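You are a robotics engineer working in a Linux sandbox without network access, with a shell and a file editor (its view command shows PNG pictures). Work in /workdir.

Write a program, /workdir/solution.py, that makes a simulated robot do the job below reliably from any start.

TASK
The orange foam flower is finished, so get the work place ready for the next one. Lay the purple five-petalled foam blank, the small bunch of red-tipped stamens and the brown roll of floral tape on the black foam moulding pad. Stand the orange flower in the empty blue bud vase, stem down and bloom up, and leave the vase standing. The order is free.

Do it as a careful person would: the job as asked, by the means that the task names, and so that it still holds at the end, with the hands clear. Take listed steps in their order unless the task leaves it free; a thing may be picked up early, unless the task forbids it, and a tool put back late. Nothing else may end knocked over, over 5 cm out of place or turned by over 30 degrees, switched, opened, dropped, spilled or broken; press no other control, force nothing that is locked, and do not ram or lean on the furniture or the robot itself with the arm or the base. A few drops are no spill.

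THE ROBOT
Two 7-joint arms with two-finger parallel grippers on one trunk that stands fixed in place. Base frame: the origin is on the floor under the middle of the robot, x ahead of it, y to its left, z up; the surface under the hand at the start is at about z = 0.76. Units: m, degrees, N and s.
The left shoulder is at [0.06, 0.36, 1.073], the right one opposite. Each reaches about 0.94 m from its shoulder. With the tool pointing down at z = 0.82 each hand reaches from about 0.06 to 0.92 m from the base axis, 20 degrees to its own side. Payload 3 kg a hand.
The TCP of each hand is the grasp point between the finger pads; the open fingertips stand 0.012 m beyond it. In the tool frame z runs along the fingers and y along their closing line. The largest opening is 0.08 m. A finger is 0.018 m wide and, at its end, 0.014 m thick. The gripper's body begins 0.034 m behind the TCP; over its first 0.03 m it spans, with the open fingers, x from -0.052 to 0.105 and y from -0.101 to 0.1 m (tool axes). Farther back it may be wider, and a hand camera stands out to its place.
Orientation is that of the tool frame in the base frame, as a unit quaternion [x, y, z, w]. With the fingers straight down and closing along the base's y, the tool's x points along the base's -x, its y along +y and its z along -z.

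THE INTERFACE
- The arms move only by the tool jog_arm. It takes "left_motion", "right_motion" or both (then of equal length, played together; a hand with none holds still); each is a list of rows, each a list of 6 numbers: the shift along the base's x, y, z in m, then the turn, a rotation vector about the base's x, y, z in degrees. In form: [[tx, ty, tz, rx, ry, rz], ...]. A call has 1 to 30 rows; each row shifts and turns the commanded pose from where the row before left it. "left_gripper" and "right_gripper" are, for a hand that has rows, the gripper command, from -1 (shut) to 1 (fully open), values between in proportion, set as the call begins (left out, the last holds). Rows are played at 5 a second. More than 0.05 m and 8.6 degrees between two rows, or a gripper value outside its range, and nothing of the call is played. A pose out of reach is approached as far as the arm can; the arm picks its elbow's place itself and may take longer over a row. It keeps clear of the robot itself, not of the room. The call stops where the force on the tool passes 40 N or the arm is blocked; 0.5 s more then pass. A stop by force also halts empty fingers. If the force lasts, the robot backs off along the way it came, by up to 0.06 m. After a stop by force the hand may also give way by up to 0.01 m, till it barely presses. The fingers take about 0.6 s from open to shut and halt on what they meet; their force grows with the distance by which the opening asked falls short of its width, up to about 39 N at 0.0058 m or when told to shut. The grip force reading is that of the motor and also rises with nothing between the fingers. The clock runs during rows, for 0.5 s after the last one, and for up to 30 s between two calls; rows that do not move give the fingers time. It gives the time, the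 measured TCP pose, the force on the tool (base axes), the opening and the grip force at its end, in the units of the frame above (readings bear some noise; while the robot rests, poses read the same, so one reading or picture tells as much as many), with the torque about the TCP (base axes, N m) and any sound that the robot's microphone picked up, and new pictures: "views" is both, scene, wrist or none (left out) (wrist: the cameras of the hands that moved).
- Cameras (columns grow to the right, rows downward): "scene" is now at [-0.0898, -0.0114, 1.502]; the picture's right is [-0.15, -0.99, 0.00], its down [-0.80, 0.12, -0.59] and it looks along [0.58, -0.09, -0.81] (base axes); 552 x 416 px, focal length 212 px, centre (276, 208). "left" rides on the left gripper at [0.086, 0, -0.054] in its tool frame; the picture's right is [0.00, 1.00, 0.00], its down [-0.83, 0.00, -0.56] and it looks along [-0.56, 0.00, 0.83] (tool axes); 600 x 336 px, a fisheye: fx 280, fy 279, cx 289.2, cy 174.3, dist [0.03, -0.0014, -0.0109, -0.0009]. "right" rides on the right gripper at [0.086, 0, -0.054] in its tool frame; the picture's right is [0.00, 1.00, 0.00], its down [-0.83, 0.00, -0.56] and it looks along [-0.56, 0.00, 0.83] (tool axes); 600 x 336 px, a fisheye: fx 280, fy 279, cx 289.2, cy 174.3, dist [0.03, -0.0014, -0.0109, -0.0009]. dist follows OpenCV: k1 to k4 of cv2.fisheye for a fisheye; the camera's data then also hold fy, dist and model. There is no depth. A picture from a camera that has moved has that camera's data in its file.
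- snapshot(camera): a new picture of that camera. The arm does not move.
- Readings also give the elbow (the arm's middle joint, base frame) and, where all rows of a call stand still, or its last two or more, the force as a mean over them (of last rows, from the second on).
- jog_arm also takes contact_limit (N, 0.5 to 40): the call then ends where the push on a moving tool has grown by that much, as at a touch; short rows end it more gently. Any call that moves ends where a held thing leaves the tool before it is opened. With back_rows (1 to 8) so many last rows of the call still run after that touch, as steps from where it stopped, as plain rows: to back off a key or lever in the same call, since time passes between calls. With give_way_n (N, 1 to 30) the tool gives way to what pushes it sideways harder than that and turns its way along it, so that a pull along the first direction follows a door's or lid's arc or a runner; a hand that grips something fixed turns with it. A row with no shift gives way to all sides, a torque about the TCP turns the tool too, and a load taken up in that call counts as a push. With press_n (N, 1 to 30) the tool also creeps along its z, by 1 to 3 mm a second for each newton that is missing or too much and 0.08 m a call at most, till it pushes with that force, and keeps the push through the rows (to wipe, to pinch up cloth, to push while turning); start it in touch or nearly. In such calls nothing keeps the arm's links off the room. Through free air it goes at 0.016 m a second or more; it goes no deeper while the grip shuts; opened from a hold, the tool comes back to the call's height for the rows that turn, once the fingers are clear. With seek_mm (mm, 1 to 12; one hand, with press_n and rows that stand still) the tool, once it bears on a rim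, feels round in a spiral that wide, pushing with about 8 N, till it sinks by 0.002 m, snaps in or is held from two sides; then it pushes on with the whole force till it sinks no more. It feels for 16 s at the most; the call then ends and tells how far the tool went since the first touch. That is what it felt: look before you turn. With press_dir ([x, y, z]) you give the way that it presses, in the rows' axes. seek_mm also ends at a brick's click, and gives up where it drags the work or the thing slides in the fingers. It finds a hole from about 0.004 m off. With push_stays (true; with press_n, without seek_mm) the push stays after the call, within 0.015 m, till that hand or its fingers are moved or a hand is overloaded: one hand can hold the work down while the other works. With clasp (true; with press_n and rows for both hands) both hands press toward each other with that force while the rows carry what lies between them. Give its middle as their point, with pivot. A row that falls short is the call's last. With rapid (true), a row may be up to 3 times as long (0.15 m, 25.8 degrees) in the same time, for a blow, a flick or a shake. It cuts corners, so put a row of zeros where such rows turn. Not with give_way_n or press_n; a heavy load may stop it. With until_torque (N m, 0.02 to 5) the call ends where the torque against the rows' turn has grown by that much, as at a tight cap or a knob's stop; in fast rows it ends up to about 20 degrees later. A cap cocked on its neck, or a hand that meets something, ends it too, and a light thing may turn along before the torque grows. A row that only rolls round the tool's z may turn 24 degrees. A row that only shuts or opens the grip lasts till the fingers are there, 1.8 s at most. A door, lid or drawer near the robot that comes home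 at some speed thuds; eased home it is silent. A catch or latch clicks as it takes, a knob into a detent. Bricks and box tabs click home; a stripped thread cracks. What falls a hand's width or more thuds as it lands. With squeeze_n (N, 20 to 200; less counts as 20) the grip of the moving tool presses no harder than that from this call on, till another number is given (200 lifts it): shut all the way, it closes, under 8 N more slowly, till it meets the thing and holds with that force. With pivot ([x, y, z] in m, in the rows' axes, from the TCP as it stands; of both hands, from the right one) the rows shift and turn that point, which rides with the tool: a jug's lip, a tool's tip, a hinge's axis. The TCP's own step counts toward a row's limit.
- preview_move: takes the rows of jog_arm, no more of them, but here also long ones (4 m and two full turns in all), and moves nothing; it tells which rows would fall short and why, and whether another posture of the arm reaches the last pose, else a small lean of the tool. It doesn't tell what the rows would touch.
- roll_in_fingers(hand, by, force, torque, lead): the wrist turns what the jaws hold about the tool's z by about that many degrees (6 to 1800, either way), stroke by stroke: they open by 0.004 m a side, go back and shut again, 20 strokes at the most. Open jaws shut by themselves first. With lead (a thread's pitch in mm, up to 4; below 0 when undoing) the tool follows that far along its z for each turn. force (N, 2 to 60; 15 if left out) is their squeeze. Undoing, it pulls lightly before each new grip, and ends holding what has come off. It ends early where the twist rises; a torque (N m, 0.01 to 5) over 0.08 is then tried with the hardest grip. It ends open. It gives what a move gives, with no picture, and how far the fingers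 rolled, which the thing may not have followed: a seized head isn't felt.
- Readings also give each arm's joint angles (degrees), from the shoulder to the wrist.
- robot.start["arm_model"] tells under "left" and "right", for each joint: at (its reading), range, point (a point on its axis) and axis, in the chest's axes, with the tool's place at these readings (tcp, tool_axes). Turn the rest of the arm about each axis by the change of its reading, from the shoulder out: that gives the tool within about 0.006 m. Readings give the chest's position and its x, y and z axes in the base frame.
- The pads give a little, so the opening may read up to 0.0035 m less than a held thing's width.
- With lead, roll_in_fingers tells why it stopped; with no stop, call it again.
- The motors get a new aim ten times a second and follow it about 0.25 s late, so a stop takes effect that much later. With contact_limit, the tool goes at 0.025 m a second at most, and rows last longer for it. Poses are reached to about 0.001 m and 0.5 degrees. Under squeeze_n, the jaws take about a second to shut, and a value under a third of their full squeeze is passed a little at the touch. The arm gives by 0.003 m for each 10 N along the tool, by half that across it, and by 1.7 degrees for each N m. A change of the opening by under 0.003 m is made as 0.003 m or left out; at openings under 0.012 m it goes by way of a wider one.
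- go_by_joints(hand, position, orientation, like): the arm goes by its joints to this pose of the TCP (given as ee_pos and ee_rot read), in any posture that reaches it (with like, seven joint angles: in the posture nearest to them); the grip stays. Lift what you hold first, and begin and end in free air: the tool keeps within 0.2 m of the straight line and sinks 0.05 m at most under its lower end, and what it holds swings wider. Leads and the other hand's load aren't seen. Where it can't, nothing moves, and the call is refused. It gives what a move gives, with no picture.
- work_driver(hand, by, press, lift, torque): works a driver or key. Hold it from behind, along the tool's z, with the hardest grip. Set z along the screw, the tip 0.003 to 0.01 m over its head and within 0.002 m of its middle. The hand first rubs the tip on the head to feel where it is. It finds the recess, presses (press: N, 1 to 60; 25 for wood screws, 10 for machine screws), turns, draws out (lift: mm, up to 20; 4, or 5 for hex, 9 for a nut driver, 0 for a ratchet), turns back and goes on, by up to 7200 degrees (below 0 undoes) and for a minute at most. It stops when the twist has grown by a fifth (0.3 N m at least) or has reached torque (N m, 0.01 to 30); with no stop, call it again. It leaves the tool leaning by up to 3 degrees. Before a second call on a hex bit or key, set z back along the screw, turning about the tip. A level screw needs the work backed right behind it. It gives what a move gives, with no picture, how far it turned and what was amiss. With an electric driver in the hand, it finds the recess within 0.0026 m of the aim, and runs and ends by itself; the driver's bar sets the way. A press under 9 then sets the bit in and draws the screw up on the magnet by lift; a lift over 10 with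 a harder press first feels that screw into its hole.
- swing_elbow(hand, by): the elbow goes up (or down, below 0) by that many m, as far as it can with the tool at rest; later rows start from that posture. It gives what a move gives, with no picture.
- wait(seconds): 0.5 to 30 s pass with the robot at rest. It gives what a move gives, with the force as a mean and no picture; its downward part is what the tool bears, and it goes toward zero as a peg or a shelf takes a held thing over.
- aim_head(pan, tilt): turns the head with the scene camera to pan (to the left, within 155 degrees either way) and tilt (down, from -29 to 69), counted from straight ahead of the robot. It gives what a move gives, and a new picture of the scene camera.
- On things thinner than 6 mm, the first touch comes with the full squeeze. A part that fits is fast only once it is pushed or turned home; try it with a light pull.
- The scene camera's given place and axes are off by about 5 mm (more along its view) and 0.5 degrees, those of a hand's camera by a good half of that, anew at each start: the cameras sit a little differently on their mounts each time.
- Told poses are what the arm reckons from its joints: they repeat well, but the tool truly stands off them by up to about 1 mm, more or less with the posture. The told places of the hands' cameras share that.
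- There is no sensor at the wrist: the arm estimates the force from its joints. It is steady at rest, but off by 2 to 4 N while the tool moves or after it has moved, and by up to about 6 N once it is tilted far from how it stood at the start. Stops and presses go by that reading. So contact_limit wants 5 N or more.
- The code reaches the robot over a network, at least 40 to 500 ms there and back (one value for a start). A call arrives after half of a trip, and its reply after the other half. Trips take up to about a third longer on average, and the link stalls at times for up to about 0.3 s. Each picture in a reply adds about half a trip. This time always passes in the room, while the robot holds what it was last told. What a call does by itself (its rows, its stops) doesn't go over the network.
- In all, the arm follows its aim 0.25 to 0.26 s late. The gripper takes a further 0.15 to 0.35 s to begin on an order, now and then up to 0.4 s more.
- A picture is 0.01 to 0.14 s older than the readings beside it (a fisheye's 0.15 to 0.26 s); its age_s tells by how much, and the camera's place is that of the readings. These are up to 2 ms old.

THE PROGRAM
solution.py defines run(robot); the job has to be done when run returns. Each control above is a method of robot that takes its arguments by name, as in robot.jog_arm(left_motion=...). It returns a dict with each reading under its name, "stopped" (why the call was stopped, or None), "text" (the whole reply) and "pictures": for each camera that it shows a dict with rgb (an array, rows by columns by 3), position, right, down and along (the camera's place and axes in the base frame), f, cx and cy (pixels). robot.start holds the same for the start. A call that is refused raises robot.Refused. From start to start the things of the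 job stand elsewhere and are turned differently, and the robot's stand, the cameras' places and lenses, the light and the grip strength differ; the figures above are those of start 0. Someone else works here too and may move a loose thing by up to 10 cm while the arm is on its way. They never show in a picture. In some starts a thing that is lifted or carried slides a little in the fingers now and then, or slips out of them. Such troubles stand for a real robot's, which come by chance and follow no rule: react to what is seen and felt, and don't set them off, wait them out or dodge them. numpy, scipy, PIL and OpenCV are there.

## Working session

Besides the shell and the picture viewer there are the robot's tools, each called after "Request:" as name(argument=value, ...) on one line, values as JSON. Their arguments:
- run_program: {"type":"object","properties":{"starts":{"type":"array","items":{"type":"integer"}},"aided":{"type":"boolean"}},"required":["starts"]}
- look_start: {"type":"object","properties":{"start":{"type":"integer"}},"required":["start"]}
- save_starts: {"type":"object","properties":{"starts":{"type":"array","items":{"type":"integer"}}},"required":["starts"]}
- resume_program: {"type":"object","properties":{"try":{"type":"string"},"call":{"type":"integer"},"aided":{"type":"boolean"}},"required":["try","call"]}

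Start 0 reads:
time_s: 0.0
left_ee_pos: [0.4624, 0.2904, 1.0514]
left_ee_rot: [0.0, 1.0, -0.001, -0.001]
left_force: [0.0, 0.0, 0.0]
left_torque: [0.0, 0.0, 0.0]
left_opening: 0.0801
left_finger_force: 0.1
left_joint angles: [4.4, -23.1, 5.2, 145.6, 2.5, 57.5, 7.8]
left_elbow: [0.0109, 0.3559, 1.3961]
right_ee_pos: [0.6038, -0.2401, 1.0495]
right_ee_rot: [0.0, 1.0, 0.0, 0.0]
right_force: [0.0, 0.0, 0.0]
right_torque: [0.0, 0.0, 0.0]
right_opening: 0.0801
right_finger_force: 0.0
right_joint angles: [7.6, 2.8, 4.9, 118.3, -0.3, 58.9, 12.6]
right_elbow: [0.1559, -0.34, 1.3849]
chest position: [-0.0001, -0.0, 1.073]
chest axes: [[1.0, -0.0002, 0.0], [0.0002, 1.0, 0.0], [0.0, 0.0, 1.0]]
head pan, tilt: [-8.7, 54.0]
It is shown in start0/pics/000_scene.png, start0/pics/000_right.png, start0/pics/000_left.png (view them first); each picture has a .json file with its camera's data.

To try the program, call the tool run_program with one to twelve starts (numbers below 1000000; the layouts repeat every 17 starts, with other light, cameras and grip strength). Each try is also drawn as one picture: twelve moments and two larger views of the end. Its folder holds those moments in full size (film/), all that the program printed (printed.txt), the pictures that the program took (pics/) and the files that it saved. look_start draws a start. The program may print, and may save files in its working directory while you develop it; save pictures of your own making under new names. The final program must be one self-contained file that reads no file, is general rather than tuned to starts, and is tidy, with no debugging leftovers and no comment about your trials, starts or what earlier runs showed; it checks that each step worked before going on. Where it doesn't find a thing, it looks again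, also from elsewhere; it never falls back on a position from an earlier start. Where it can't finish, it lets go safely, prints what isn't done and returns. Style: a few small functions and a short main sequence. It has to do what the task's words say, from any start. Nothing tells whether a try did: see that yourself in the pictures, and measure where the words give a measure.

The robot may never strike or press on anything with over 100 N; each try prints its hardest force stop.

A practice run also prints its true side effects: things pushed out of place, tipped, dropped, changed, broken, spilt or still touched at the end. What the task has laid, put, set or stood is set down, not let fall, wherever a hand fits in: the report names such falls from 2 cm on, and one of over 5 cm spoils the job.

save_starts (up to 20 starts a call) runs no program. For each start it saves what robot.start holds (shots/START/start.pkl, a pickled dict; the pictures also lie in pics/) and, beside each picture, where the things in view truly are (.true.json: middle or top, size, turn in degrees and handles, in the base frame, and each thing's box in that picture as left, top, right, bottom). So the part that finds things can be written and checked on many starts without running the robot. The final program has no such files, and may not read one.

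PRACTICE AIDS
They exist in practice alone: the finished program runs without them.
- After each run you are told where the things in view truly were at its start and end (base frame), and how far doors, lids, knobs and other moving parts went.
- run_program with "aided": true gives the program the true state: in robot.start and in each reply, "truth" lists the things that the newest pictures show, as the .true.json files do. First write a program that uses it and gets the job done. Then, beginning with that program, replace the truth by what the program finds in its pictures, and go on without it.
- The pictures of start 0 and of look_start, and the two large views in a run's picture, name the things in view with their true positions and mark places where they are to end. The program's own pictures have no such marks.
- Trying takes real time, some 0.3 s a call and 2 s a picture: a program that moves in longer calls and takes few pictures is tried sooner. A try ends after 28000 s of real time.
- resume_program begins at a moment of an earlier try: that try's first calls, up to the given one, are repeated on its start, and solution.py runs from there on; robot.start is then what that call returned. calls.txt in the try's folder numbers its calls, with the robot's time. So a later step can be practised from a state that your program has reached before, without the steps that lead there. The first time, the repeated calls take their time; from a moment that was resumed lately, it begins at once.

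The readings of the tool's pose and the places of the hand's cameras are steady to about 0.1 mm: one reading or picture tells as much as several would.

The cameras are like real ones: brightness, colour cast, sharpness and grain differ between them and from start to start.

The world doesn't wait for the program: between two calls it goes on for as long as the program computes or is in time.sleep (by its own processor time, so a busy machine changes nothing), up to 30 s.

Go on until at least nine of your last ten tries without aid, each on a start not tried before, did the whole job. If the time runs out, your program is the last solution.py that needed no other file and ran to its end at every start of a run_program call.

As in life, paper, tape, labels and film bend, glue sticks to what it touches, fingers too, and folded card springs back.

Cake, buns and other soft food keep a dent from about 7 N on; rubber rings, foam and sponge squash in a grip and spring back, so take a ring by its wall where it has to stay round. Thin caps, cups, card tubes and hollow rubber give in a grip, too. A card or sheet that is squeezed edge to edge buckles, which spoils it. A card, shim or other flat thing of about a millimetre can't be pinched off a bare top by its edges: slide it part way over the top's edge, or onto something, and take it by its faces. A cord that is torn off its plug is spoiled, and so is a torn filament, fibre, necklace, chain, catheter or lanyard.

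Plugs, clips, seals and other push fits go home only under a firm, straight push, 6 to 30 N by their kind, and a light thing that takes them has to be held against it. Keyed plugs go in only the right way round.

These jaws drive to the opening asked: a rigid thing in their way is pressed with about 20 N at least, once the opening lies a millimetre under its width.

```bash
cd /workdir; ls -laR . | head -50; cat start0/pics/*.json; nproc; python3 -c "import cv2, scipy, numpy; print(cv2.__version__, scipy.__version__, numpy.__version__)"; pip list 2>/dev/null
```

```text
.:
total 16
drwxr-xr-x  4 agent agent 4096 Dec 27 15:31 .
drwxr-xr-x 22 root  root  4096 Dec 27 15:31 ..
drwxr-xr-x  2 agent agent 4096 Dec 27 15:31 pics
drwxr-xr-x  3 agent agent 4096 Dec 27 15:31 start0

./pics:
total 8
drwxr-xr-x 2 agent agent 4096 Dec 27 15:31 .
drwxr-xr-x 4 agent agent 4096 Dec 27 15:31 ..

./start0:
total 12
drwxr-xr-x 3 agent agent 4096 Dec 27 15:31 .
drwxr-xr-x 4 agent agent 4096 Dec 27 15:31 ..
drwxr-xr-x 2 agent agent 4096 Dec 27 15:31 pics

./start0/pics:
total 984
drwxr-xr-x 2 agent agent   4096 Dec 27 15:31 .
drwxr-xr-x 3 agent agent   4096 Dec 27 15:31 ..
-rw-r--r-- 1 agent agent    270 Jan  1  1970 000_left.json
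-rw-r--r-- 1 agent agent 311658 Jan  1  1970 000_left.png
-rw-r--r-- 1 agent agent    272 Jan  1  1970 000_right.json
-rw-r--r-- 1 agent agent 343873 Jan  1  1970 000_right.png
-rw-r--r-- 1 agent agent    197 Jan  1  1970 000_scene.json
-rw-r--r-- 1 agent agent 325700 Jan  1  1970 000_scene.png
{"position": [0.3754, 0.2904, 1.1059], "right": [-0.0005, 1.0, -0.0005], "down": [0.8284, 0.0007, 0.5601], "along": [0.5601, -0.0, -0.8284], "f": 280.0, "cx": 289.2, "cy": 174.3, "fy": 279.0, "dist": [0.03, -0.0014, -0.0109, -0.0009], "model": "fisheye", "age_s": 0.178}{"position": [0.5175, -0.2399, 1.1033], "right": [-0.0008, 1.0, 0.0003], "down": [0.8278, 0.0004, 0.5612], "along": [0.5612, 0.0007, -0.8278], "f": 280.0, "cx": 289.2, "cy": 174.3, "fy": 279.0, "dist": [0.03, -0.0014, -0.0109, -0.0009], "model": "fisheye", "age_s": 0.184}{"position": [-0.0898, -0.0114, 1.502], "right": [-0.152, -0.9884, 0.0], "down": [-0.8001, 0.123, -0.5871], "along": [0.5803, -0.0892, -0.8095], "f": 211.6, "cx": 276.0, "cy": 208.0, "age_s": 0.03}2
4.12.0 1.16.1 2.3.5
```

View /workdir/start0/pics/000_scene.png

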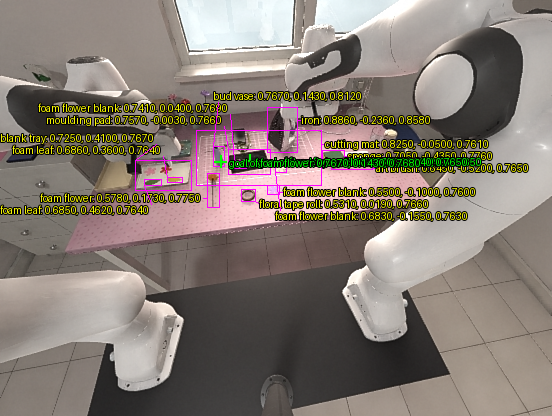

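View /workdir/start0/pics/000_right.png

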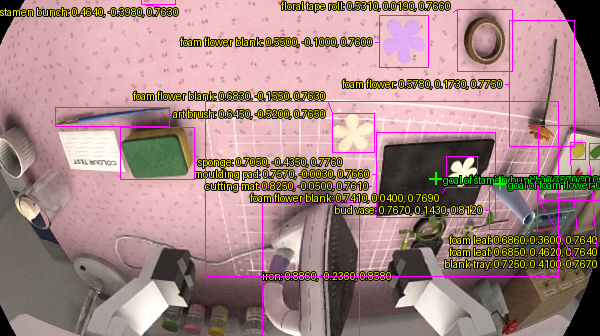

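View /workdir/start0/pics/000_left.png

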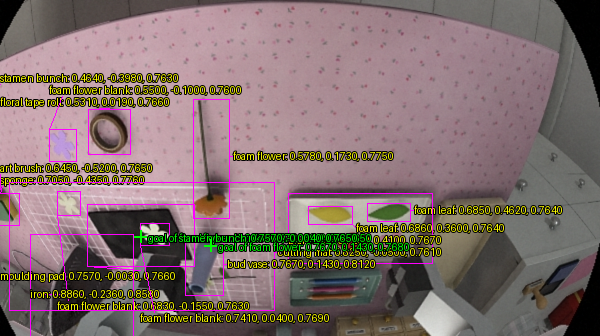

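Request:
save_starts(starts=[0,1,2,3,4,5,6,7,8,9,10,11,12,13,14,15,16])

```text
shots/0: start.pkl, pics/000_scene.true.json, pics/000_right.true.json, pics/000_left.true.json
shots/1: start.pkl, pics/000_scene.true.json, pics/000_right.true.json, pics/000_left.true.json
shots/2: start.pkl, pics/000_scene.true.json, pics/000_right.true.json, pics/000_left.true.json
shots/3: start.pkl, pics/000_scene.true.json, pics/000_right.true.json, pics/000_left.true.json
shots/4: start.pkl, pics/000_scene.true.json, pics/000_right.true.json, pics/000_left.true.json
shots/5: start.pkl, pics/000_scene.true.json, pics/000_right.true.json, pics/000_left.true.json
shots/6: start.pkl, pics/000_scene.true.json, pics/000_right.true.json, pics/000_left.true.json
shots/7: start.pkl, pics/000_scene.true.json, pics/000_right.true.json, pics/000_left.true.json
shots/8: start.pkl, pics/000_scene.true.json, pics/000_right.true.json, pics/000_left.true.json
shots/9: start.pkl, pics/000_scene.true.json, pics/000_right.true.json, pics/000_left.true.json
shots/10: start.pkl, pics/000_scene.true.json, pics/000_right.true.json, pics/000_left.true.json
shots/11: start.pkl, pics/000_scene.true.json, pics/000_right.true.json, pics/000_left.true.json
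shots/12: start.pkl, pics/000_scene.true.json, pics/000_right.true.json, pics/000_left.true.json
shots/13: start.pkl, pics/000_scene.true.json, pics/000_right.true.json, pics/000_left.true.json
shots/14: start.pkl, pics/000_scene.true.json, pics/000_right.true.json, pics/000_left.true.json
shots/15: start.pkl, pics/000_scene.true.json, pics/000_right.true.json, pics/000_left.true.json
shots/16: start.pkl, pics/000_scene.true.json, pics/000_right.true.json, pics/000_left.true.json
```

```bash
cd /workdir; ls -R shots/0; cat shots/0/pics/000_scene.true.json; echo; python3 -c "
import pickle
s=pickle.load(open('shots/0/start.pkl','rb'))
for k,v in s.items():
    if k=='pictures':
        for c,p in v.items(): print(c,{a:(b if a!='rgb' else b.shape) for a,b in p.items()})
    else: print(k,v)
"
```

```text
shots/0:
pics
start.pkl

shots/0/pics:
000_left.json
000_left.png
000_left.true.json
000_right.json
000_right.png
000_right.true.json
000_scene.json
000_scene.png
000_scene.true.json
{"time_s": 0.0, "things": [{"name": "floral tape roll", "centre": [0.531, 0.019, 0.766], "size": [0.065, 0.065, 0.012], "yaw": -12.0, "tilt": 0, "foot_top_z": [0.76, 0.772], "box": [241, 189, 255, 201]}, {"name": "moulding pad", "centre": [0.757, -0.003, 0.766], "corners": [[0.833, -0.094, 0.766], [0.813, 0.099, 0.766], [0.681, 0.086, 0.765], [0.701, -0.106, 0.763]], "top_z": 0.768, "box": [228, 149, 270, 174]}, {"name": "foam flower blank", "centre": [0.55, -0.1, 0.76], "corners": [[0.579, -0.092, 0.76], [0.525, -0.084, 0.76], [0.526, -0.119, 0.76], [0.563, -0.127, 0.76]], "top_z": 0.76, "own_corners": [[0.526, -0.119, 0.76], [0.56, -0.128, 0.76], [0.58, -0.095, 0.76], [0.551, -0.071, 0.76]], "lies_open": 1.0, "box": [267, 185, 279, 194]}, {"name": "stamen bunch", "centre": [0.464, -0.398,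 0.763], "size": [0.029, 0.064, 0.006], "yaw": -109.0, "tilt": 2, "foot_top_z": [0.759, 0.767]}, {"name": "foam flower", "centre": [0.578, 0.173, 0.775], "size": [0.054, 0.048, 0.174], "yaw": -90.0, "tilt": 82, "foot_top_z": [0.736, 0.813], "box": [207, 173, 219, 207]}, {"name": "blue bud vase", "top": [0.767, 0.143, 0.768], "size": [0.018, 0.018], "yaw": 98.0}, {"name": "foam flower blank", "centre": [0.683, -0.155, 0.763], "corners": [[0.711, -0.166, 0.763], [0.673, -0.127, 0.763], [0.652, -0.159, 0.763], [0.678, -0.184, 0.763]], "top_z": 0.763, "own_corners": [[0.652, -0.156, 0.763], [0.674, -0.183, 0.763], [0.71, -0.169, 0.763], [0.702, -0.133, 0.763]], "lies_open": 1.0, "box": [275, 164, 286, 172]}, {"name": "iron", "centre": [0.886, -0.236, 0.858], "size": [0.225, 0.13, 0.158], "yaw": -63.0, "tilt": 103, "foot_top_z": [0.73, 0.985], "box": [267, 107, 297, 152]}, {"name": "sponge", "centre": [0.705, -0.435, 0.776], "corners": [[0.738, -0.478, 0.763], [0.732, -0.388, 0.763], [0.672, -0.393, 0.763], [0.678, -0.482, 0.777]], "top_z": 0.792, "box": [322, 150, 344, 165]}, {"name": "foam leaf", "centre": [0.686, 0.36, 0.764], "corners": [[0.701, 0.386, 0.764], [0.692, 0.397, 0.764], [0.677, 0.323, 0.764], [0.679, 0.323, 0.764]], "top_z": 0.764, "own_corners": [[0.675, 0.383, 0.764], [0.671, 0.342, 0.764], [0.692, 0.337, 0.764], [0.705, 0.377, 0.764]], "lies_open": 1.0, "box": [167, 177, 182, 182]}, {"name": "foam leaf", "centre": [0.685, 0.462, 0.764], "corners": [[0.691, 0.425, 0.764], [0.681, 0.499, 0.764], [0.671, 0.489, 0.764], [0.689, 0.424, 0.764]], "top_z": 0.764, "own_corners": [[0.667, 0.48, 0.764], [0.677, 0.44, 0.764], [0.698, 0.442, 0.764], [0.697, 0.484, 0.764]], "lies_open": 1.0, "box": [144, 179, 161, 185]}, {"name": "blank tray", "centre": [0.725, 0.41, 0.767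], "size": [0.24, 0.16, 0.014], "yaw": -90.0, "tilt": 0, "foot_top_z": [0.76, 0.774], "box": [135, 160, 191, 190]}, {"name": "cutting mat", "centre": [0.825, -0.05, 0.761], "size": [0.61, 0.38, 0.002], "yaw": -90.0, "tilt": 0, "foot_top_z": [0.76, 0.762], "box": [196, 130, 321, 185]}, {"name": "art brush", "centre": [0.645, -0.52, 0.765], "size": [0.225, 0.009, 0.01], "yaw": -88.0, "tilt": 0, "foot_top_z": [0.76, 0.77], "box": [331, 162, 372, 169]}, {"name": "foam flower blank", "centre": [0.741, 0.04, 0.769], "corners": [[0.762, 0.018, 0.769], [0.744, 0.069, 0.769], [0.714, 0.052, 0.769], [0.724, 0.016, 0.769]], "top_z": 0.769, "own_corners": [[0.714, 0.052, 0.769], [0.722, 0.018, 0.769], [0.76, 0.016, 0.769], [0.768, 0.052, 0.769]], "lies_open": 1.0, "box": [234, 160, 246, 168]}, {"name": "bud vase", "centre": [0.767, 0.143, 0.812], "size": [0.042, 0.042, 0.1], "yaw": 98.0, "tilt": 0, "foot_top_z": [0.762, 0.862], "box": [213, 146, 224, 166]}]}
stopped None
text time_s: 0.0
left_ee_pos: [0.4624, 0.2904, 1.0514]
left_ee_rot: [0.0, 1.0, -0.001, -0.001]
left_force: [0.0, 0.0, 0.0]
left_torque: [0.0, 0.0, 0.0]
left_opening: 0.0801
left_finger_force: 0.1
left_joint angles: [4.4, -23.1, 5.2, 145.6, 2.5, 57.5, 7.8]
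left_elbow: [0.0109, 0.3559, 1.3961]
right_ee_pos: [0.6038, -0.2401, 1.0495]
right_ee_rot: [0.0, 1.0, 0.0, 0.0]
right_force: [0.0, 0.0, 0.0]
right_torque: [0.0, 0.0, 0.0]
right_opening: 0.0801
right_finger_force: 0.0
right_joint angles: [7.6, 2.8, 4.9, 118.3, -0.3, 58.9, 12.6]
right_elbow: [0.1559, -0.34, 1.3849]
chest position: [-0.0001, -0.0, 1.073]
chest axes: [[1.0, -0.0002, 0.0], [0.0002, 1.0, 0.0], [0.0, 0.0, 1.0]]
head pan, tilt: [-8.7, 54.0]
time_s 0.0
left_ee_pos [0.4624, 0.2904, 1.0514]
left_ee_rot [0.0, 1.0, -0.001, -0.001]
left_force [0.0, 0.0, 0.0]
left_torque [0.0, 0.0, 0.0]
left_opening 0.0801
left_finger_force 0.1
left_joint angles [4.4, -23.1, 5.2, 145.6, 2.5, 57.5, 7.8]
left_elbow [0.0109, 0.3559, 1.3961]
right_ee_pos [0.6038, -0.2401, 1.0495]
right_ee_rot [0.0, 1.0, 0.0, 0.0]
right_force [0.0, 0.0, 0.0]
right_torque [0.0, 0.0, 0.0]
right_opening 0.0801
right_finger_force 0.0
right_joint angles [7.6, 2.8, 4.9, 118.3, -0.3, 58.9, 12.6]
right_elbow [0.1559, -0.34, 1.3849]
chest position [-0.0001, -0.0, 1.073]
chest axes [[1.0, -0.0002, 0.0], [0.0002, 1.0, 0.0], [0.0, 0.0, 1.0]]
head pan, tilt [-8.7, 54.0]
scene {'position': array([-0.0898, -0.0114,  1.502 ]), 'right': array([-0.152 , -0.9884,  0.    ]), 'down': array([-0.8001,  0.123 , -0.5871]), 'along': array([ 0.5803, -0.0892, -0.8095]), 'f': 211.6, 'cx': 276.0, 'cy': 208.0, 'age_s': 0.03, 'rgb': (416, 552, 3)}
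right {'position': array([ 0.5175, -0.2399,  1.1033]), 'right': array([-8.e-04,  1.e+00,  3.e-04]), 'down': array([8.278e-01, 4.000e-04, 5.612e-01]), 'along': array([ 5.612e-01,  7.000e-04, -8.278e-01]), 'f': 280.0, 'cx': 289.2, 'cy': 174.3, 'fy': 279.0, 'dist': array([ 0.03  , -0.0014, -0.0109, -0.0009]), 'model': 'fisheye', 'age_s': 0.184, 'rgb': (336, 600, 3)}
left {'position': array([0.3754, 0.2904, 1.1059]), 'right': array([-5.e-04,  1.e+00, -5.e-04]), 'down': array([8.284e-01, 7.000e-04, 5.601e-01]), 'along': array([ 0.5601, -0.    , -0.8284]), 'f': 280.0, 'cx': 289.2, 'cy': 174.3, 'fy': 279.0, 'dist': array([ 0.03  , -0.0014, -0.0109, -0.0009]), 'model': 'fisheye', 'age_s': 0.178, 'rgb': (336, 600, 3)}
arm_model {'left': {'at': [4.38, -23.06, 5.18, 145.6, 2.49, 57.47, 7.78], 'range': [[-164.0, 164.0], [-99.0, 99.0], [-164.0, 164.0], [6.0, 174.0], [-164.0, 164.0], [-33.0, 179.0], [-209.0, 119.0]], 'point': [[0.06, 0.36, 0.0], [0.06, 0.36, 0.0], [-0.0634, 0.3694, 0.2907], [0.0114, 0.3562, 0.3229], [0.3754, 0.3026, 0.1855], [0.3754, 0.3026, 0.1855], [0.4624, 0.2905, 0.0784]], 'axis': [[0.0, 0.0, -1.0], [0.0763, 0.9971, 0.0], [0.3906, -0.0299, -0.9201], [0.1589, 0.9867, 0.0354], [-0.8346, 0.1151, 0.5388], [0.1358, 0.9907, -0.0012], [0.0013, 0.0011, 1.0]], 'slides': [False, False, False, False, False, False, False], 'tcp': [0.4623, 0.2904, -0.0216], 'tool_axes': [[-1.0, 0.0004, 0.0013], [0.0004, 1.0, -0.0011], [-0.0013, -0.0011, -1.0]]}, 'right': {'at': [7.57, 2.8, 4.93, 118.34, -0.29, 58.9, 12.65], 'range': [[-164.0, 164.0], [-99.0, 99.0], [-164.0, 164.0], [6.0, 174.0], [-164.0, 164.0], [-33.0, 179.0], [-209.0, 119.0]], 'point': [[0.06, -0.36, 0.0], [0.06, -0.36, 0.0], [0.0753, -0.358, 0.3156], [0.1557, -0.3401, 0.3116], [0.5182, -0.2592, 0.1837], [0.5182, -0.2592, 0.1837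], [0.604, -0.24, 0.0767]], 'axis': [[0.0, 0.0, 1.0], [-0.1317, 0.9913, 0.0], [0.0484, 0.0064, 0.9988], [-0.2164, 0.9763, 0.0042], [0.8352, 0.1874, -0.517], [-0.219, 0.9757, -0.0002], [-0.0004, -0.0003, -1.0]], 'slides': [False, False, False, False, False, False, False], 'tcp': [0.604, -0.24, -0.0233], 'tool_axes': [[-1.0, -0.0001, 0.0004], [-0.0001, 1.0, -0.0003], [-0.0004, -0.0003, -1.0]]}}
```

```bash
cd /workdir; cat > summ.py <<'E'
import json,pickle,sys
for s in range(17):
    st=pickle.load(open(f'shots/{s}/start.pkl','rb'))
    print('==',s,st['left_ee_pos'],st['right_ee_pos'],st['head pan, tilt'],st['chest position'],st['pictures']['scene']['position'],st['pictures']['scene']['f'])
    seen={}
    for c in ('scene','left','right'):
        for t in json.load(open(f'shots/{s}/pics/000_{c}.true.json'))['things']:
            k=(t['name'],tuple(t.get('centre',t.get('top'))))
            seen.setdefault(k,[t,[]])
            if 'box' in t: seen[k][1].append(c[0])
    for k,(t,cs) in sorted(seen.items()):
        print('  ',k[0],k[1],t.get('size'),t.get('yaw'),t.get('tilt'),t.get('top_z',t.get('foot_top_z')),''.join(cs))
E
python3 summ.py
```

```text
== 0 [0.4624, 0.2904, 1.0514] [0.6038, -0.2401, 1.0495] [-8.7, 54.0] [-0.0001, -0.0, 1.073] [-0.0898 -0.0114  1.502 ] 211.6
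   art brush (0.645, -0.52, 0.765) [0.225, 0.009, 0.01] -88.0 0 [0.76, 0.77] slr
   blank tray (0.725, 0.41, 0.767) [0.24, 0.16, 0.014] -90.0 0 [0.76, 0.774] slr
   blue bud vase (0.767, 0.143, 0.768) [0.018, 0.018] 98.0 None None 
   bud vase (0.767, 0.143, 0.812) [0.042, 0.042, 0.1] 98.0 0 [0.762, 0.862] slr
   cutting mat (0.825, -0.05, 0.761) [0.61, 0.38, 0.002] -90.0 0 [0.76, 0.762] slr
   floral tape roll (0.531, 0.019, 0.766) [0.065, 0.065, 0.012] -12.0 0 [0.76, 0.772] slr
   foam flower (0.578, 0.173, 0.775) [0.054, 0.048, 0.174] -90.0 82 [0.736, 0.813] slr
   foam flower blank (0.55, -0.1, 0.76) None None None 0.76 slr
   foam flower blank (0.683, -0.155, 0.763) None None None 0.763 slr
   foam flower blank (0.741, 0.04, 0.769) None None None 0.769 slr
   foam leaf (0.685, 0.462, 0.764) None None None 0.764 slr
   foam leaf (0.686, 0.36, 0.764) None None None 0.764 slr
   iron (0.886, -0.236, 0.858) [0.225, 0.13, 0.158] -63.0 103 [0.73, 0.985] slr
   moulding pad (0.757, -0.003, 0.766) None None None 0.768 slr
   sponge (0.705, -0.435, 0.776) None None None 0.792 slr
   stamen bunch (0.464, -0.398, 0.763) [0.029, 0.064, 0.006] -109.0 2 [0.759, 0.767] lr
== 1 [0.5313, 0.2617, 0.9999] [0.6735, -0.1739, 1.0623] [-3.0, 53.5] [0.0001, 0.0, 1.073] [-0.0884 -0.0039  1.5026] 227.8
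   blank tray (0.725, 0.36, 0.767) [0.24, 0.16, 0.014] -90.0 0 [0.76, 0.774] slr
   blue bud vase (0.716, 0.134, 0.768) [0.018, 0.018] -19.0 None None 
   bud vase (0.716, 0.134, 0.812) [0.042, 0.042, 0.1] -19.0 0 [0.762, 0.862] slr
   cutting mat (0.825, -0.1, 0.761) [0.61, 0.38, 0.002] -90.0 0 [0.76, 0.762] slr
   floral tape roll (0.414, -0.097, 0.766) [0.065, 0.065, 0.012] 2.0 0 [0.76, 0.772] slr
   foam flower (0.578, 0.123, 0.775) [0.054, 0.048, 0.174] -90.0 82 [0.736, 0.813] slr
   foam flower blank (0.55, -0.15, 0.76) None None None 0.76 slr
   foam flower blank (0.683, -0.205, 0.763) None None None 0.763 slr
   foam flower blank (0.741, -0.01, 0.769) None None None 0.769 slr
   foam flower blank (0.761, 0.36, 0.764) None None None 0.764 slr
   foam flower blank (0.761, 0.434, 0.764) None None None 0.764 slr
   foam leaf (0.685, 0.412, 0.764) None None None 0.764 slr
   foam leaf (0.686, 0.31, 0.764) None None None 0.764 slr
   iron (0.886, -0.286, 0.858) [0.225, 0.13, 0.158] -63.0 103 [0.73, 0.985] slr
   moulding pad (0.757, -0.053, 0.766) None None None 0.768 slr
   stamen bunch (0.579, -0.005, 0.763) [0.029, 0.064, 0.006] -137.0 2 [0.759, 0.767] lr
== 2 [0.5198, 0.3704, 1.0885] [0.5693, -0.1103, 1.0596] [-6.7, 56.0] [0.0, 0.0001, 1.0729] [-0.0915 -0.0085  1.4995] 279.1
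   blank tray (0.675, 0.46, 0.767) [0.24, 0.16, 0.014] -90.0 0 [0.76, 0.774] slr
   blue bud vase (0.709, 0.28, 0.768) [0.018, 0.018] -75.0 None None 
   bud vase (0.709, 0.28, 0.812) [0.042, 0.042, 0.1] -75.0 0 [0.762, 0.862] slr
   cutting mat (0.775, 0.0, 0.761) [0.61, 0.38, 0.002] -90.0 0 [0.76, 0.762] slr
   floral tape roll (0.418, -0.013, 0.766) [0.065, 0.065, 0.012] -34.0 0 [0.76, 0.772] slr
   foam flower (0.528, 0.223, 0.775) [0.054, 0.048, 0.174] -90.0 82 [0.736, 0.813] slr
   foam flower blank (0.5, -0.05, 0.76) None None None 0.76 slr
   foam flower blank (0.633, -0.105, 0.763) None None None 0.763 slr
   foam flower blank (0.691, 0.09, 0.769) None None None 0.769 slr
   foam flower blank (0.711, 0.46, 0.764) None None None 0.764 slr
   foam leaf (0.635, 0.512, 0.764) None None None 0.764 slr
   foam leaf (0.636, 0.41, 0.764) None None None 0.764 slr
   iron (0.836, -0.186, 0.858) [0.225, 0.13, 0.158] -63.0 103 [0.73, 0.985] slr
   moulding pad (0.707, 0.047, 0.766) None None None 0.768 slr
   sponge (0.655, -0.385, 0.776) None None None 0.792 slr
   stamen bunch (0.463, -0.349, 0.763) [0.029, 0.064, 0.006] 119.0 2 [0.759, 0.767] r
== 3 [0.5208, 0.1733, 1.0397] [0.529, -0.2493, 0.9846] [-1.7, 56.0] [-0.0, -0.0, 1.073] [-0.0911 -0.0021  1.4994] 266.7
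   blank tray (0.725, 0.31, 0.767) [0.24, 0.16, 0.014] -90.0 0 [0.76, 0.774] slr
   blue bud vase (0.719, 0.032, 0.768) [0.018, 0.018] 177.0 None None 
   bud vase (0.719, 0.032, 0.812) [0.042, 0.042, 0.1] 177.0 0 [0.762, 0.862] slr
   cutting mat (0.825, -0.15, 0.761) [0.61, 0.38, 0.002] -90.0 0 [0.76, 0.762] slr
   floral tape roll (0.457, -0.109, 0.766) [0.065, 0.065, 0.012] -67.0 0 [0.76, 0.772] slr
   foam flower (0.578, 0.073, 0.775) [0.054, 0.048, 0.174] -90.0 82 [0.736, 0.813] slr
   foam flower blank (0.55, -0.2, 0.76) None None None 0.76 slr
   foam flower blank (0.683, -0.255, 0.763) None None None 0.763 slr
   foam flower blank (0.741, -0.06, 0.769) None None None 0.769 slr
   foam flower blank (0.761, 0.31, 0.764) None None None 0.764 slr
   foam leaf (0.685, 0.362, 0.764) None None None 0.764 slr
   foam leaf (0.686, 0.26, 0.764) None None None 0.764 slr
   iron (0.886, -0.336, 0.858) [0.225, 0.13, 0.158] -63.0 103 [0.73, 0.985] slr
   moulding pad (0.757, -0.103, 0.766) None None None 0.768 slr
   sponge (0.705, -0.535, 0.776) None None None 0.792 slr
   stamen bunch (0.545, -0.425, 0.763) [0.029, 0.064, 0.006] -161.0 2 [0.759, 0.767] lr
== 4 [0.5445, 0.4143, 1.0813] [0.6592, -0.1068, 1.0684] [15.4, 52.7] [-0.0001, 0.0, 1.073] [-0.0902  0.0203  1.5038] 215.7
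   blank tray (0.675, 0.41, 0.767) [0.24, 0.16, 0.014] -90.0 0 [0.76, 0.774] slr
   blue bud vase (0.712, 0.166, 0.768) [0.018, 0.018] 135.0 None None 
   cutting mat (0.775, -0.05, 0.761) [0.61, 0.38, 0.002] -90.0 0 [0.76, 0.762] slr
   floral tape roll (0.356, -0.071, 0.766) [0.065, 0.065, 0.012] -94.0 0 [0.76, 0.772] slr
   floral tape roll (0.818, 0.019, 0.768) [0.065, 0.065, 0.012] -90.0 0 [0.762, 0.774] slr
   foam flower (0.528, 0.173, 0.775) [0.054, 0.048, 0.174] -90.0 82 [0.736, 0.813] slr
   foam flower blank (0.5, -0.1, 0.76) None None None 0.76 slr
   foam flower blank (0.633, -0.155, 0.763) None None None 0.763 slr
   foam flower blank (0.691, 0.04, 0.769) None None None 0.769 slr
   foam flower blank (0.711, 0.41, 0.764) None None None 0.764 slr
   foam leaf (0.635, 0.462, 0.764) None None None 0.764 slr
   foam leaf (0.636, 0.36, 0.764) None None None 0.764 slr
   iron (0.836, -0.236, 0.858) [0.225, 0.13, 0.158] -63.0 103 [0.73, 0.985] slr
   loose tape end (0.817, 0.018, 0.773) None None None 0.783 slr
   moulding pad (0.707, -0.003, 0.766) None None None 0.768 slr
   stamen bunch (0.438, -0.01, 0.763) [0.029, 0.064, 0.006] 30.0 2 [0.759, 0.767] lr
== 5 [0.5071, 0.1956, 1.0679] [0.4874, -0.2432, 1.0142] [-7.2, 42.6] [-0.0001, 0.0001, 1.0731] [-0.0788 -0.0107  1.5182] 220.0
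   blank tray (0.725, 0.31, 0.767) [0.24, 0.16, 0.014] -90.0 0 [0.76, 0.774] slr
   blue bud vase (0.739, 0.057, 0.768) [0.018, 0.018] -61.0 None None 
   bud vase (0.739, 0.057, 0.812) [0.042, 0.042, 0.1] -61.0 0 [0.762, 0.862] slr
   cutting mat (0.825, -0.15, 0.761) [0.61, 0.38, 0.002] -90.0 0 [0.76, 0.762] slr
   floral tape roll (0.407, 0.017, 0.766) [0.065, 0.065, 0.012] 156.0 0 [0.76, 0.772] slr
   foam flower (0.578, 0.073, 0.775) [0.054, 0.048, 0.174] -90.0 82 [0.736, 0.813] slr
   foam flower blank (0.55, -0.2, 0.76) None None None 0.76 slr
   foam flower blank (0.683, -0.255, 0.763) None None None 0.763 slr
   foam flower blank (0.741, -0.06, 0.769) None None None 0.769 slr
   foam flower blank (0.761, 0.31, 0.764) None None None 0.764 slr
   foam leaf (0.685, 0.362, 0.764) None None None 0.764 slr
   foam leaf (0.686, 0.26, 0.764) None None None 0.764 slr
   iron (0.886, -0.336, 0.858) [0.225, 0.13, 0.158] -63.0 103 [0.73, 0.985] slr
   moulding pad (0.757, -0.103, 0.766) None None None 0.768 slr
   sponge (0.705, -0.535, 0.776) None None None 0.792 slr
   stamen bunch (0.553, -0.506, 0.763) [0.029, 0.064, 0.006] 125.0 2 [0.759, 0.767] lr
== 6 [0.5169, 0.1541, 1.0872] [0.466, -0.2668, 1.054] [-19.0, 44.8] [-0.0001, -0.0, 1.0729] [-0.0846 -0.0273  1.5147] 227.2
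   blank tray (0.775, 0.26, 0.767) [0.24, 0.16, 0.014] -90.0 0 [0.76, 0.774] slr
   blue bud vase (0.825, 0.048, 0.768) [0.018, 0.018] -49.0 None None 
   bud vase (0.825, 0.048, 0.812) [0.042, 0.042, 0.1] -49.0 0 [0.762, 0.862] sl
   floral tape roll (0.495, -0.213, 0.766) [0.065, 0.065, 0.012] 146.0 0 [0.76, 0.772] slr
   foam flower (0.628, 0.023, 0.775) [0.054, 0.048, 0.174] -90.0 82 [0.736, 0.813] slr
   foam flower blank (0.6, -0.25, 0.76) None None None 0.76 slr
   foam flower blank (0.733, -0.305, 0.763) None None None 0.763 slr
   foam flower blank (0.811, 0.26, 0.764) None None None 0.764 slr
   foam leaf (0.735, 0.312, 0.764) None None None 0.764 slr
   foam leaf (0.736, 0.21, 0.764) None None None 0.764 slr
   moulding pad (0.807, -0.153, 0.766) None None None 0.768 slr
   stamen bunch (0.535, -0.509, 0.763) [0.029, 0.064, 0.006] 122.0 2 [0.759, 0.767] lr
== 7 [0.6113, 0.2857, 1.0145] [0.5612, -0.3132, 1.0654] [-4.0, 38.0] [-0.0001, -0.0, 1.073] [-0.0751 -0.0062  1.5251] 249.0
   ball tool (0.923, 0.29, 0.77) [0.011, 0.011, 0.147] 90.0 90 [0.764, 0.775] slr
   blank tray (0.775, 0.31, 0.767) [0.24, 0.16, 0.014] -90.0 0 [0.76, 0.774] slr
   blue bud vase (0.827, 0.078, 0.768) [0.018, 0.018] -180.0 None None 
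   bud vase (0.827, 0.078, 0.812) [0.042, 0.042, 0.1] -180.0 0 [0.762, 0.862] slr
   floral tape roll (0.587, -0.28, 0.766) [0.065, 0.065, 0.012] 35.0 0 [0.76, 0.772] slr
   foam flower (0.628, 0.073, 0.775) [0.054, 0.048, 0.174] -90.0 82 [0.736, 0.813] slr
   foam flower blank (0.6, -0.2, 0.76) None None None 0.76 slr
   foam flower blank (0.733, -0.255, 0.763) None None None 0.763 slr
   foam flower blank (0.811, 0.31, 0.764) None None None 0.764 slr
   foam flower blank (0.811, 0.384, 0.764) None None None 0.764 slr
   foam leaf (0.735, 0.362, 0.764) None None None 0.764 slr
   foam leaf (0.736, 0.26, 0.764) None None None 0.764 slr
   iron (0.936, -0.336, 0.858) [0.225, 0.13, 0.158] -63.0 103 [0.73, 0.985] slr
   moulding pad (0.807, -0.103, 0.766) None None None 0.768 slr
   sponge (0.755, -0.535, 0.776) None None None 0.792 slr
   stamen bunch (0.529, -0.15, 0.763) [0.029, 0.064, 0.006] 76.0 2 [0.759, 0.767] lr
== 8 [0.4817, 0.2273, 1.0669] [0.5294, -0.2533, 1.0806] [2.4, 41.6] [-0.0001, -0.0001, 1.0728] [-0.0775  0.0036  1.5196] 262.4
   blank tray (0.725, 0.31, 0.767) [0.24, 0.16, 0.014] -90.0 0 [0.76, 0.774] slr
   blue bud vase (0.754, 0.057, 0.768) [0.018, 0.018] 86.0 None None 
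   bud vase (0.754, 0.057, 0.812) [0.042, 0.042, 0.1] 86.0 0 [0.762, 0.862] slr
   cutting mat (0.825, -0.15, 0.761) [0.61, 0.38, 0.002] -90.0 0 [0.76, 0.762] slr
   floral tape roll (0.44, -0.029, 0.766) [0.065, 0.065, 0.012] -170.0 0 [0.76, 0.772] slr
   foam flower (0.578, 0.073, 0.775) [0.054, 0.048, 0.174] -90.0 82 [0.736, 0.813] slr
   foam flower blank (0.55, -0.2, 0.76) None None None 0.76 slr
   foam flower blank (0.683, -0.255, 0.763) None None None 0.763 slr
   foam flower blank (0.741, -0.06, 0.769) None None None 0.769 slr
   foam flower blank (0.761, 0.31, 0.764) None None None 0.764 slr
   foam flower blank (0.761, 0.384, 0.764) None None None 0.764 slr
   foam leaf (0.685, 0.362, 0.764) None None None 0.764 slr
   foam leaf (0.686, 0.26, 0.764) None None None 0.764 slr
   iron (0.886, -0.336, 0.858) [0.225, 0.13, 0.158] -63.0 103 [0.73, 0.985] slr
   moulding pad (0.757, -0.103, 0.766) None None None 0.768 slr
   stamen bunch (0.418, -0.268, 0.763) [0.029, 0.064, 0.006] 73.0 2 [0.759, 0.767] lr
== 9 [0.4987, 0.1823, 1.0414] [0.538, -0.2016, 0.9974] [-15.2, 43.9] [-0.0, 0.0001, 1.073] [-0.0822 -0.0222  1.5161] 264.0
   blank tray (0.725, 0.31, 0.767) [0.24, 0.16, 0.014] -90.0 0 [0.76, 0.774] slr
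   blue bud vase (0.763, 0.03, 0.768) [0.018, 0.018] 66.0 None None 
   bud vase (0.763, 0.03, 0.812) [0.042, 0.042, 0.1] 66.0 0 [0.762, 0.862] slr
   cutting mat (0.825, -0.15, 0.761) [0.61, 0.38, 0.002] -90.0 0 [0.76, 0.762] slr
   floral tape roll (0.446, -0.104, 0.766) [0.065, 0.065, 0.012] 99.0 0 [0.76, 0.772] slr
   foam flower (0.578, 0.073, 0.775) [0.054, 0.048, 0.174] -90.0 82 [0.736, 0.813] slr
   foam flower blank (0.55, -0.2, 0.76) None None None 0.76 slr
   foam flower blank (0.683, -0.255, 0.763) None None None 0.763 slr
   foam flower blank (0.741, -0.06, 0.769) None None None 0.769 slr
   foam flower blank (0.761, 0.31, 0.764) None None None 0.764 slr
   foam leaf (0.685, 0.362, 0.764) None None None 0.764 slr
   foam leaf (0.686, 0.26, 0.764) None None None 0.764 slr
   iron (0.886, -0.336, 0.858) [0.225, 0.13, 0.158] -63.0 103 [0.73, 0.985] slr
   loose tape end (0.867, -0.082, 0.773) None None None 0.783 sr
   moulding pad (0.757, -0.103, 0.766) None None None 0.768 slr
   stamen bunch (0.479, -0.301, 0.763) [0.029, 0.064, 0.006] -87.0 2 [0.759, 0.767] lr
== 10 [0.5883, 0.2426, 0.9885] [0.6485, -0.2293, 1.0632] [-1.9, 50.0] [0.0002, -0.0, 1.0728] [-0.0848 -0.0026  1.5073] 261.9
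   ball tool (0.873, 0.34, 0.77) [0.011, 0.011, 0.147] 90.0 90 [0.764, 0.775] slr
   blank tray (0.725, 0.36, 0.767) [0.24, 0.16, 0.014] -90.0 0 [0.76, 0.774] slr
   blue bud vase (0.769, 0.1, 0.768) [0.018, 0.018] 107.0 None None 
   bud vase (0.769, 0.1, 0.812) [0.042, 0.042, 0.1] 107.0 0 [0.762, 0.862] slr
   floral tape roll (0.427, -0.078, 0.766) [0.065, 0.065, 0.012] -31.0 0 [0.76, 0.772] slr
   foam flower (0.578, 0.123, 0.775) [0.054, 0.048, 0.174] -90.0 82 [0.736, 0.813] slr
   foam flower blank (0.55, -0.15, 0.76) None None None 0.76 slr
   foam flower blank (0.683, -0.205, 0.763) None None None 0.763 slr
   foam flower blank (0.741, -0.01, 0.769) None None None 0.769 slr
   foam flower blank (0.761, 0.36, 0.764) None None None 0.764 slr
   foam flower blank (0.761, 0.434, 0.764) None None None 0.764 slr
   foam leaf (0.685, 0.412, 0.764) None None None 0.764 slr
   foam leaf (0.686, 0.31, 0.764) None None None 0.764 slr
   iron (0.886, -0.286, 0.858) [0.225, 0.13, 0.158] -63.0 103 [0.73, 0.985] slr
   moulding pad (0.757, -0.053, 0.766) None None None 0.768 slr
   stamen bunch (0.572, -0.348, 0.763) [0.029, 0.064, 0.006] 128.0 2 [0.759, 0.767] r
== 11 [0.5807, 0.1133, 1.0729] [0.5001, -0.3371, 1.0182] [-1.5, 54.6] [-0.0, 0.0, 1.0729] [-0.0894 -0.002   1.5013] 216.0
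   blank tray (0.775, 0.26, 0.767) [0.24, 0.16, 0.014] -90.0 0 [0.76, 0.774] slr
   blue bud vase (0.757, 0.007, 0.768) [0.018, 0.018] -98.0 None None 
   bud vase (0.757, 0.007, 0.812) [0.042, 0.042, 0.1] -98.0 0 [0.762, 0.862] slr
   floral tape roll (0.551, -0.18, 0.766) [0.065, 0.065, 0.012] -107.0 0 [0.76, 0.772] slr
   foam flower (0.628, 0.023, 0.775) [0.054, 0.048, 0.174] -90.0 82 [0.736, 0.813] slr
   foam flower blank (0.6, -0.25, 0.76) None None None 0.76 slr
   foam flower blank (0.733, -0.305, 0.763) None None None 0.763 slr
   foam flower blank (0.791, -0.11, 0.769) None None None 0.769 slr
   foam flower blank (0.811, 0.26, 0.764) None None None 0.764 slr
   foam flower blank (0.811, 0.334, 0.764) None None None 0.764 slr
   foam leaf (0.735, 0.312, 0.764) None None None 0.764 slr
   foam leaf (0.736, 0.21, 0.764) None None None 0.764 slr
   iron (0.936, -0.386, 0.858) [0.225, 0.13, 0.158] -63.0 103 [0.73, 0.985] slr
   moulding pad (0.807, -0.153, 0.766) None None None 0.768 slr
   sponge (0.755, -0.585, 0.776) None None None 0.792 slr
   stamen bunch (0.568, -0.461, 0.763) [0.029, 0.064, 0.006] -124.0 2 [0.759, 0.767] lr
== 12 [0.4659, 0.296, 1.0178] [0.5497, -0.1183, 1.0223] [-11.7, 46.6] [0.0002, -0.0, 1.0731] [-0.0832 -0.0166  1.5122] 226.7
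   blank tray (0.725, 0.41, 0.767) [0.24, 0.16, 0.014] -90.0 0 [0.76, 0.774] slr
   blue bud vase (0.72, 0.151, 0.768) [0.018, 0.018] 168.0 None None 
   bud vase (0.72, 0.151, 0.812) [0.042, 0.042, 0.1] 168.0 0 [0.762, 0.862] slr
   cutting mat (0.825, -0.05, 0.761) [0.61, 0.38, 0.002] -90.0 0 [0.76, 0.762] slr
   floral tape roll (0.437, 0.067, 0.766) [0.065, 0.065, 0.012] 69.0 0 [0.76, 0.772] slr
   foam flower (0.578, 0.173, 0.775) [0.054, 0.048, 0.174] -90.0 82 [0.736, 0.813] slr
   foam flower blank (0.55, -0.1, 0.76) None None None 0.76 slr
   foam flower blank (0.683, -0.155, 0.763) None None None 0.763 slr
   foam flower blank (0.741, 0.04, 0.769) None None None 0.769 slr
   foam flower blank (0.761, 0.41, 0.764) None None None 0.764 slr
   foam leaf (0.685, 0.462, 0.764) None None None 0.764 slr
   foam leaf (0.686, 0.36, 0.764) None None None 0.764 slr
   iron (0.886, -0.236, 0.858) [0.225, 0.13, 0.158] -63.0 103 [0.73, 0.985] slr
   loose tape end (0.867, 0.018, 0.773) None None None 0.783 sr
   moulding pad (0.757, -0.003, 0.766) None None None 0.768 slr
   stamen bunch (0.513, -0.363, 0.763) [0.029, 0.064, 0.006] 81.0 2 [0.759, 0.767] lr
== 13 [0.655, 0.1356, 1.0797] [0.5571, -0.2754, 1.0391] [-20.3, 40.1] [-0.0001, -0.0001, 1.0728] [-0.0818 -0.0303  1.5218] 262.2
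   ball tool (0.923, 0.24, 0.77) [0.011, 0.011, 0.147] 90.0 90 [0.764, 0.775] slr
   blank tray (0.775, 0.26, 0.767) [0.24, 0.16, 0.014] -90.0 0 [0.76, 0.774] slr
   blue bud vase (0.793, 0.042, 0.768) [0.018, 0.018] -45.0 None None 
   bud vase (0.793, 0.042, 0.812) [0.042, 0.042, 0.1] -45.0 0 [0.762, 0.862] slr
   floral tape roll (0.505, -0.089, 0.766) [0.065, 0.065, 0.012] 143.0 0 [0.76, 0.772] slr
   foam flower (0.628, 0.023, 0.775) [0.054, 0.048, 0.174] -90.0 82 [0.736, 0.813] slr
   foam flower blank (0.6, -0.25, 0.76) None None None 0.76 slr
   foam flower blank (0.733, -0.305, 0.763) None None None 0.763 slr
   foam flower blank (0.791, -0.11, 0.769) None None None 0.769 slr
   foam flower blank (0.811, 0.26, 0.764) None None None 0.764 slr
   foam flower blank (0.811, 0.334, 0.764) None None None 0.764 slr
   foam leaf (0.735, 0.312, 0.764) None None None 0.764 slr
   foam leaf (0.736, 0.21, 0.764) None None None 0.764 slr
   iron (0.936, -0.386, 0.858) [0.225, 0.13, 0.158] -63.0 103 [0.73, 0.985] slr
   moulding pad (0.807, -0.153, 0.766) None None None 0.768 slr
   stamen bunch (0.487, -0.453, 0.763) [0.029, 0.064, 0.006] -39.0 2 [0.759, 0.767] lr
== 14 [0.5183, 0.1995, 1.049] [0.5478, -0.2825, 1.0558] [-7.2, 57.1] [-0.0, 0.0, 1.073] [-0.0927 -0.0089  1.498 ] 283.7
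   blank tray (0.675, 0.36, 0.767) [0.24, 0.16, 0.014] -90.0 0 [0.76, 0.774] slr
   blue bud vase (0.693, 0.078, 0.768) [0.018, 0.018] 83.0 None None 
   bud vase (0.693, 0.078, 0.812) [0.042, 0.042, 0.1] 83.0 0 [0.762, 0.862] slr
   cutting mat (0.775, -0.1, 0.761) [0.61, 0.38, 0.002] -90.0 0 [0.76, 0.762] slr
   floral tape roll (0.4, -0.221, 0.766) [0.065, 0.065, 0.012] 159.0 0 [0.76, 0.772] slr
   foam flower (0.528, 0.123, 0.775) [0.054, 0.048, 0.174] -90.0 82 [0.736, 0.813] slr
   foam flower blank (0.5, -0.15, 0.76) None None None 0.76 slr
   foam flower blank (0.633, -0.205, 0.763) None None None 0.763 slr
   foam flower blank (0.691, -0.01, 0.769) None None None 0.769 slr
   foam flower blank (0.711, 0.36, 0.764) None None None 0.764 slr
   foam leaf (0.635, 0.412, 0.764) None None None 0.764 slr
   foam leaf (0.636, 0.31, 0.764) None None None 0.764 slr
   iron (0.836, -0.286, 0.858) [0.225, 0.13, 0.158] -63.0 103 [0.73, 0.985] slr
   moulding pad (0.707, -0.053, 0.766) None None None 0.768 slr
   sponge (0.655, -0.485, 0.776) None None None 0.792 slr
   stamen bunch (0.49, -0.21, 0.763) [0.029, 0.064, 0.006] -65.0 2 [0.759, 0.767] lr
== 15 [0.4816, 0.2203, 1.0769] [0.6023, -0.3465, 1.0479] [0.3, 44.1] [0.0001, -0.0001, 1.0729] [-7.9400e-02  5.0000e-04  1.5158e+00] 275.3
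   blank tray (0.625, 0.31, 0.767) [0.24, 0.16, 0.014] -90.0 0 [0.76, 0.774] slr
   blue bud vase (0.613, 0.055, 0.768) [0.018, 0.018] -154.0 None None 
   bud vase (0.613, 0.055, 0.812) [0.042, 0.042, 0.1] -154.0 0 [0.762, 0.862] slr
   cutting mat (0.725, -0.15, 0.761) [0.61, 0.38, 0.002] -90.0 0 [0.76, 0.762] slr
   floral tape roll (0.348, -0.216, 0.766) [0.065, 0.065, 0.012] -30.0 0 [0.76, 0.772] slr
   foam flower (0.478, 0.073, 0.775) [0.054, 0.048, 0.174] -90.0 82 [0.736, 0.813] slr
   foam flower blank (0.45, -0.2, 0.76) None None None 0.76 slr
   foam flower blank (0.583, -0.255, 0.763) None None None 0.763 slr
   foam flower blank (0.661, 0.31, 0.764) None None None 0.764 slr
   foam flower blank (0.661, 0.384, 0.764) None None None 0.764 slr
   foam leaf (0.585, 0.362, 0.764) None None None 0.764 slr
   foam leaf (0.586, 0.26, 0.764) None None None 0.764 slr
   iron (0.786, -0.336, 0.858) [0.225, 0.13, 0.158] -63.0 103 [0.73, 0.985] slr
   moulding pad (0.657, -0.103, 0.766) None None None 0.768 slr
   sponge (0.605, -0.535, 0.776) None None None 0.792 slr
   stamen bunch (0.419, -0.108, 0.763) [0.029, 0.064, 0.006] -158.0 2 [0.759, 0.767] lr
== 16 [0.5855, 0.1912, 1.0302] [0.5321, -0.1997, 1.0397] [5.8, 58.0] [-0.0, -0.0, 1.0729] [-0.0936  0.0072  1.4969] 221.4
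   ball tool (0.773, 0.29, 0.77) [0.011, 0.011, 0.147] 90.0 90 [0.764, 0.775] slr
   blank tray (0.625, 0.31, 0.767) [0.24, 0.16, 0.014] -90.0 0 [0.76, 0.774] slr
   blue bud vase (0.635, 0.127, 0.768) [0.018, 0.018] -133.0 None None 
   bud vase (0.635, 0.127, 0.812) [0.042, 0.042, 0.1] -133.0 0 [0.762, 0.862] slr
   floral tape roll (0.387, -0.081, 0.766) [0.065, 0.065, 0.012] -108.0 0 [0.76, 0.772] slr
   foam flower (0.478, 0.073, 0.775) [0.054, 0.048, 0.174] -90.0 82 [0.736, 0.813] slr
   foam flower blank (0.45, -0.2, 0.76) None None None 0.76 slr
   foam flower blank (0.583, -0.255, 0.763) None None None 0.763 slr
   foam flower blank (0.641, -0.06, 0.769) None None None 0.769 slr
   foam flower blank (0.661, 0.31, 0.764) None None None 0.764 slr
   foam flower blank (0.661, 0.384, 0.764) None None None 0.764 slr
   foam leaf (0.585, 0.362, 0.764) None None None 0.764 slr
   foam leaf (0.586, 0.26, 0.764) None None None 0.764 slr
   iron (0.786, -0.336, 0.858) [0.225, 0.13, 0.158] -63.0 103 [0.73, 0.985] slr
   moulding pad (0.657, -0.103, 0.766) None None None 0.768 slr
   stamen bunch (0.295, -0.23, 0.763) [0.029, 0.064, 0.006] -67.0 2 [0.759, 0.767] r
```

```bash
cd /workdir; mkdir -p v; python3 -c "
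import pickle,cv2,numpy as np
for g in range(0,17,3):
    rows=[]
    for s in range(g,min(g+3,17)):
        st=pickle.load(open(f'shots/{s}/start.pkl','rb'))
        p=st['pictures']
        a=cv2.resize(p['scene']['rgb'],(446,336))
        rows.append(np.hstack([a,p['right']['rgb'][::-1,::-1],p['left']['rgb'][::-1,::-1]]))
    cv2.imwrite(f'v/g{g}.png',np.vstack(rows)[:,:,::-1])
"
```

```text
(no output)
```

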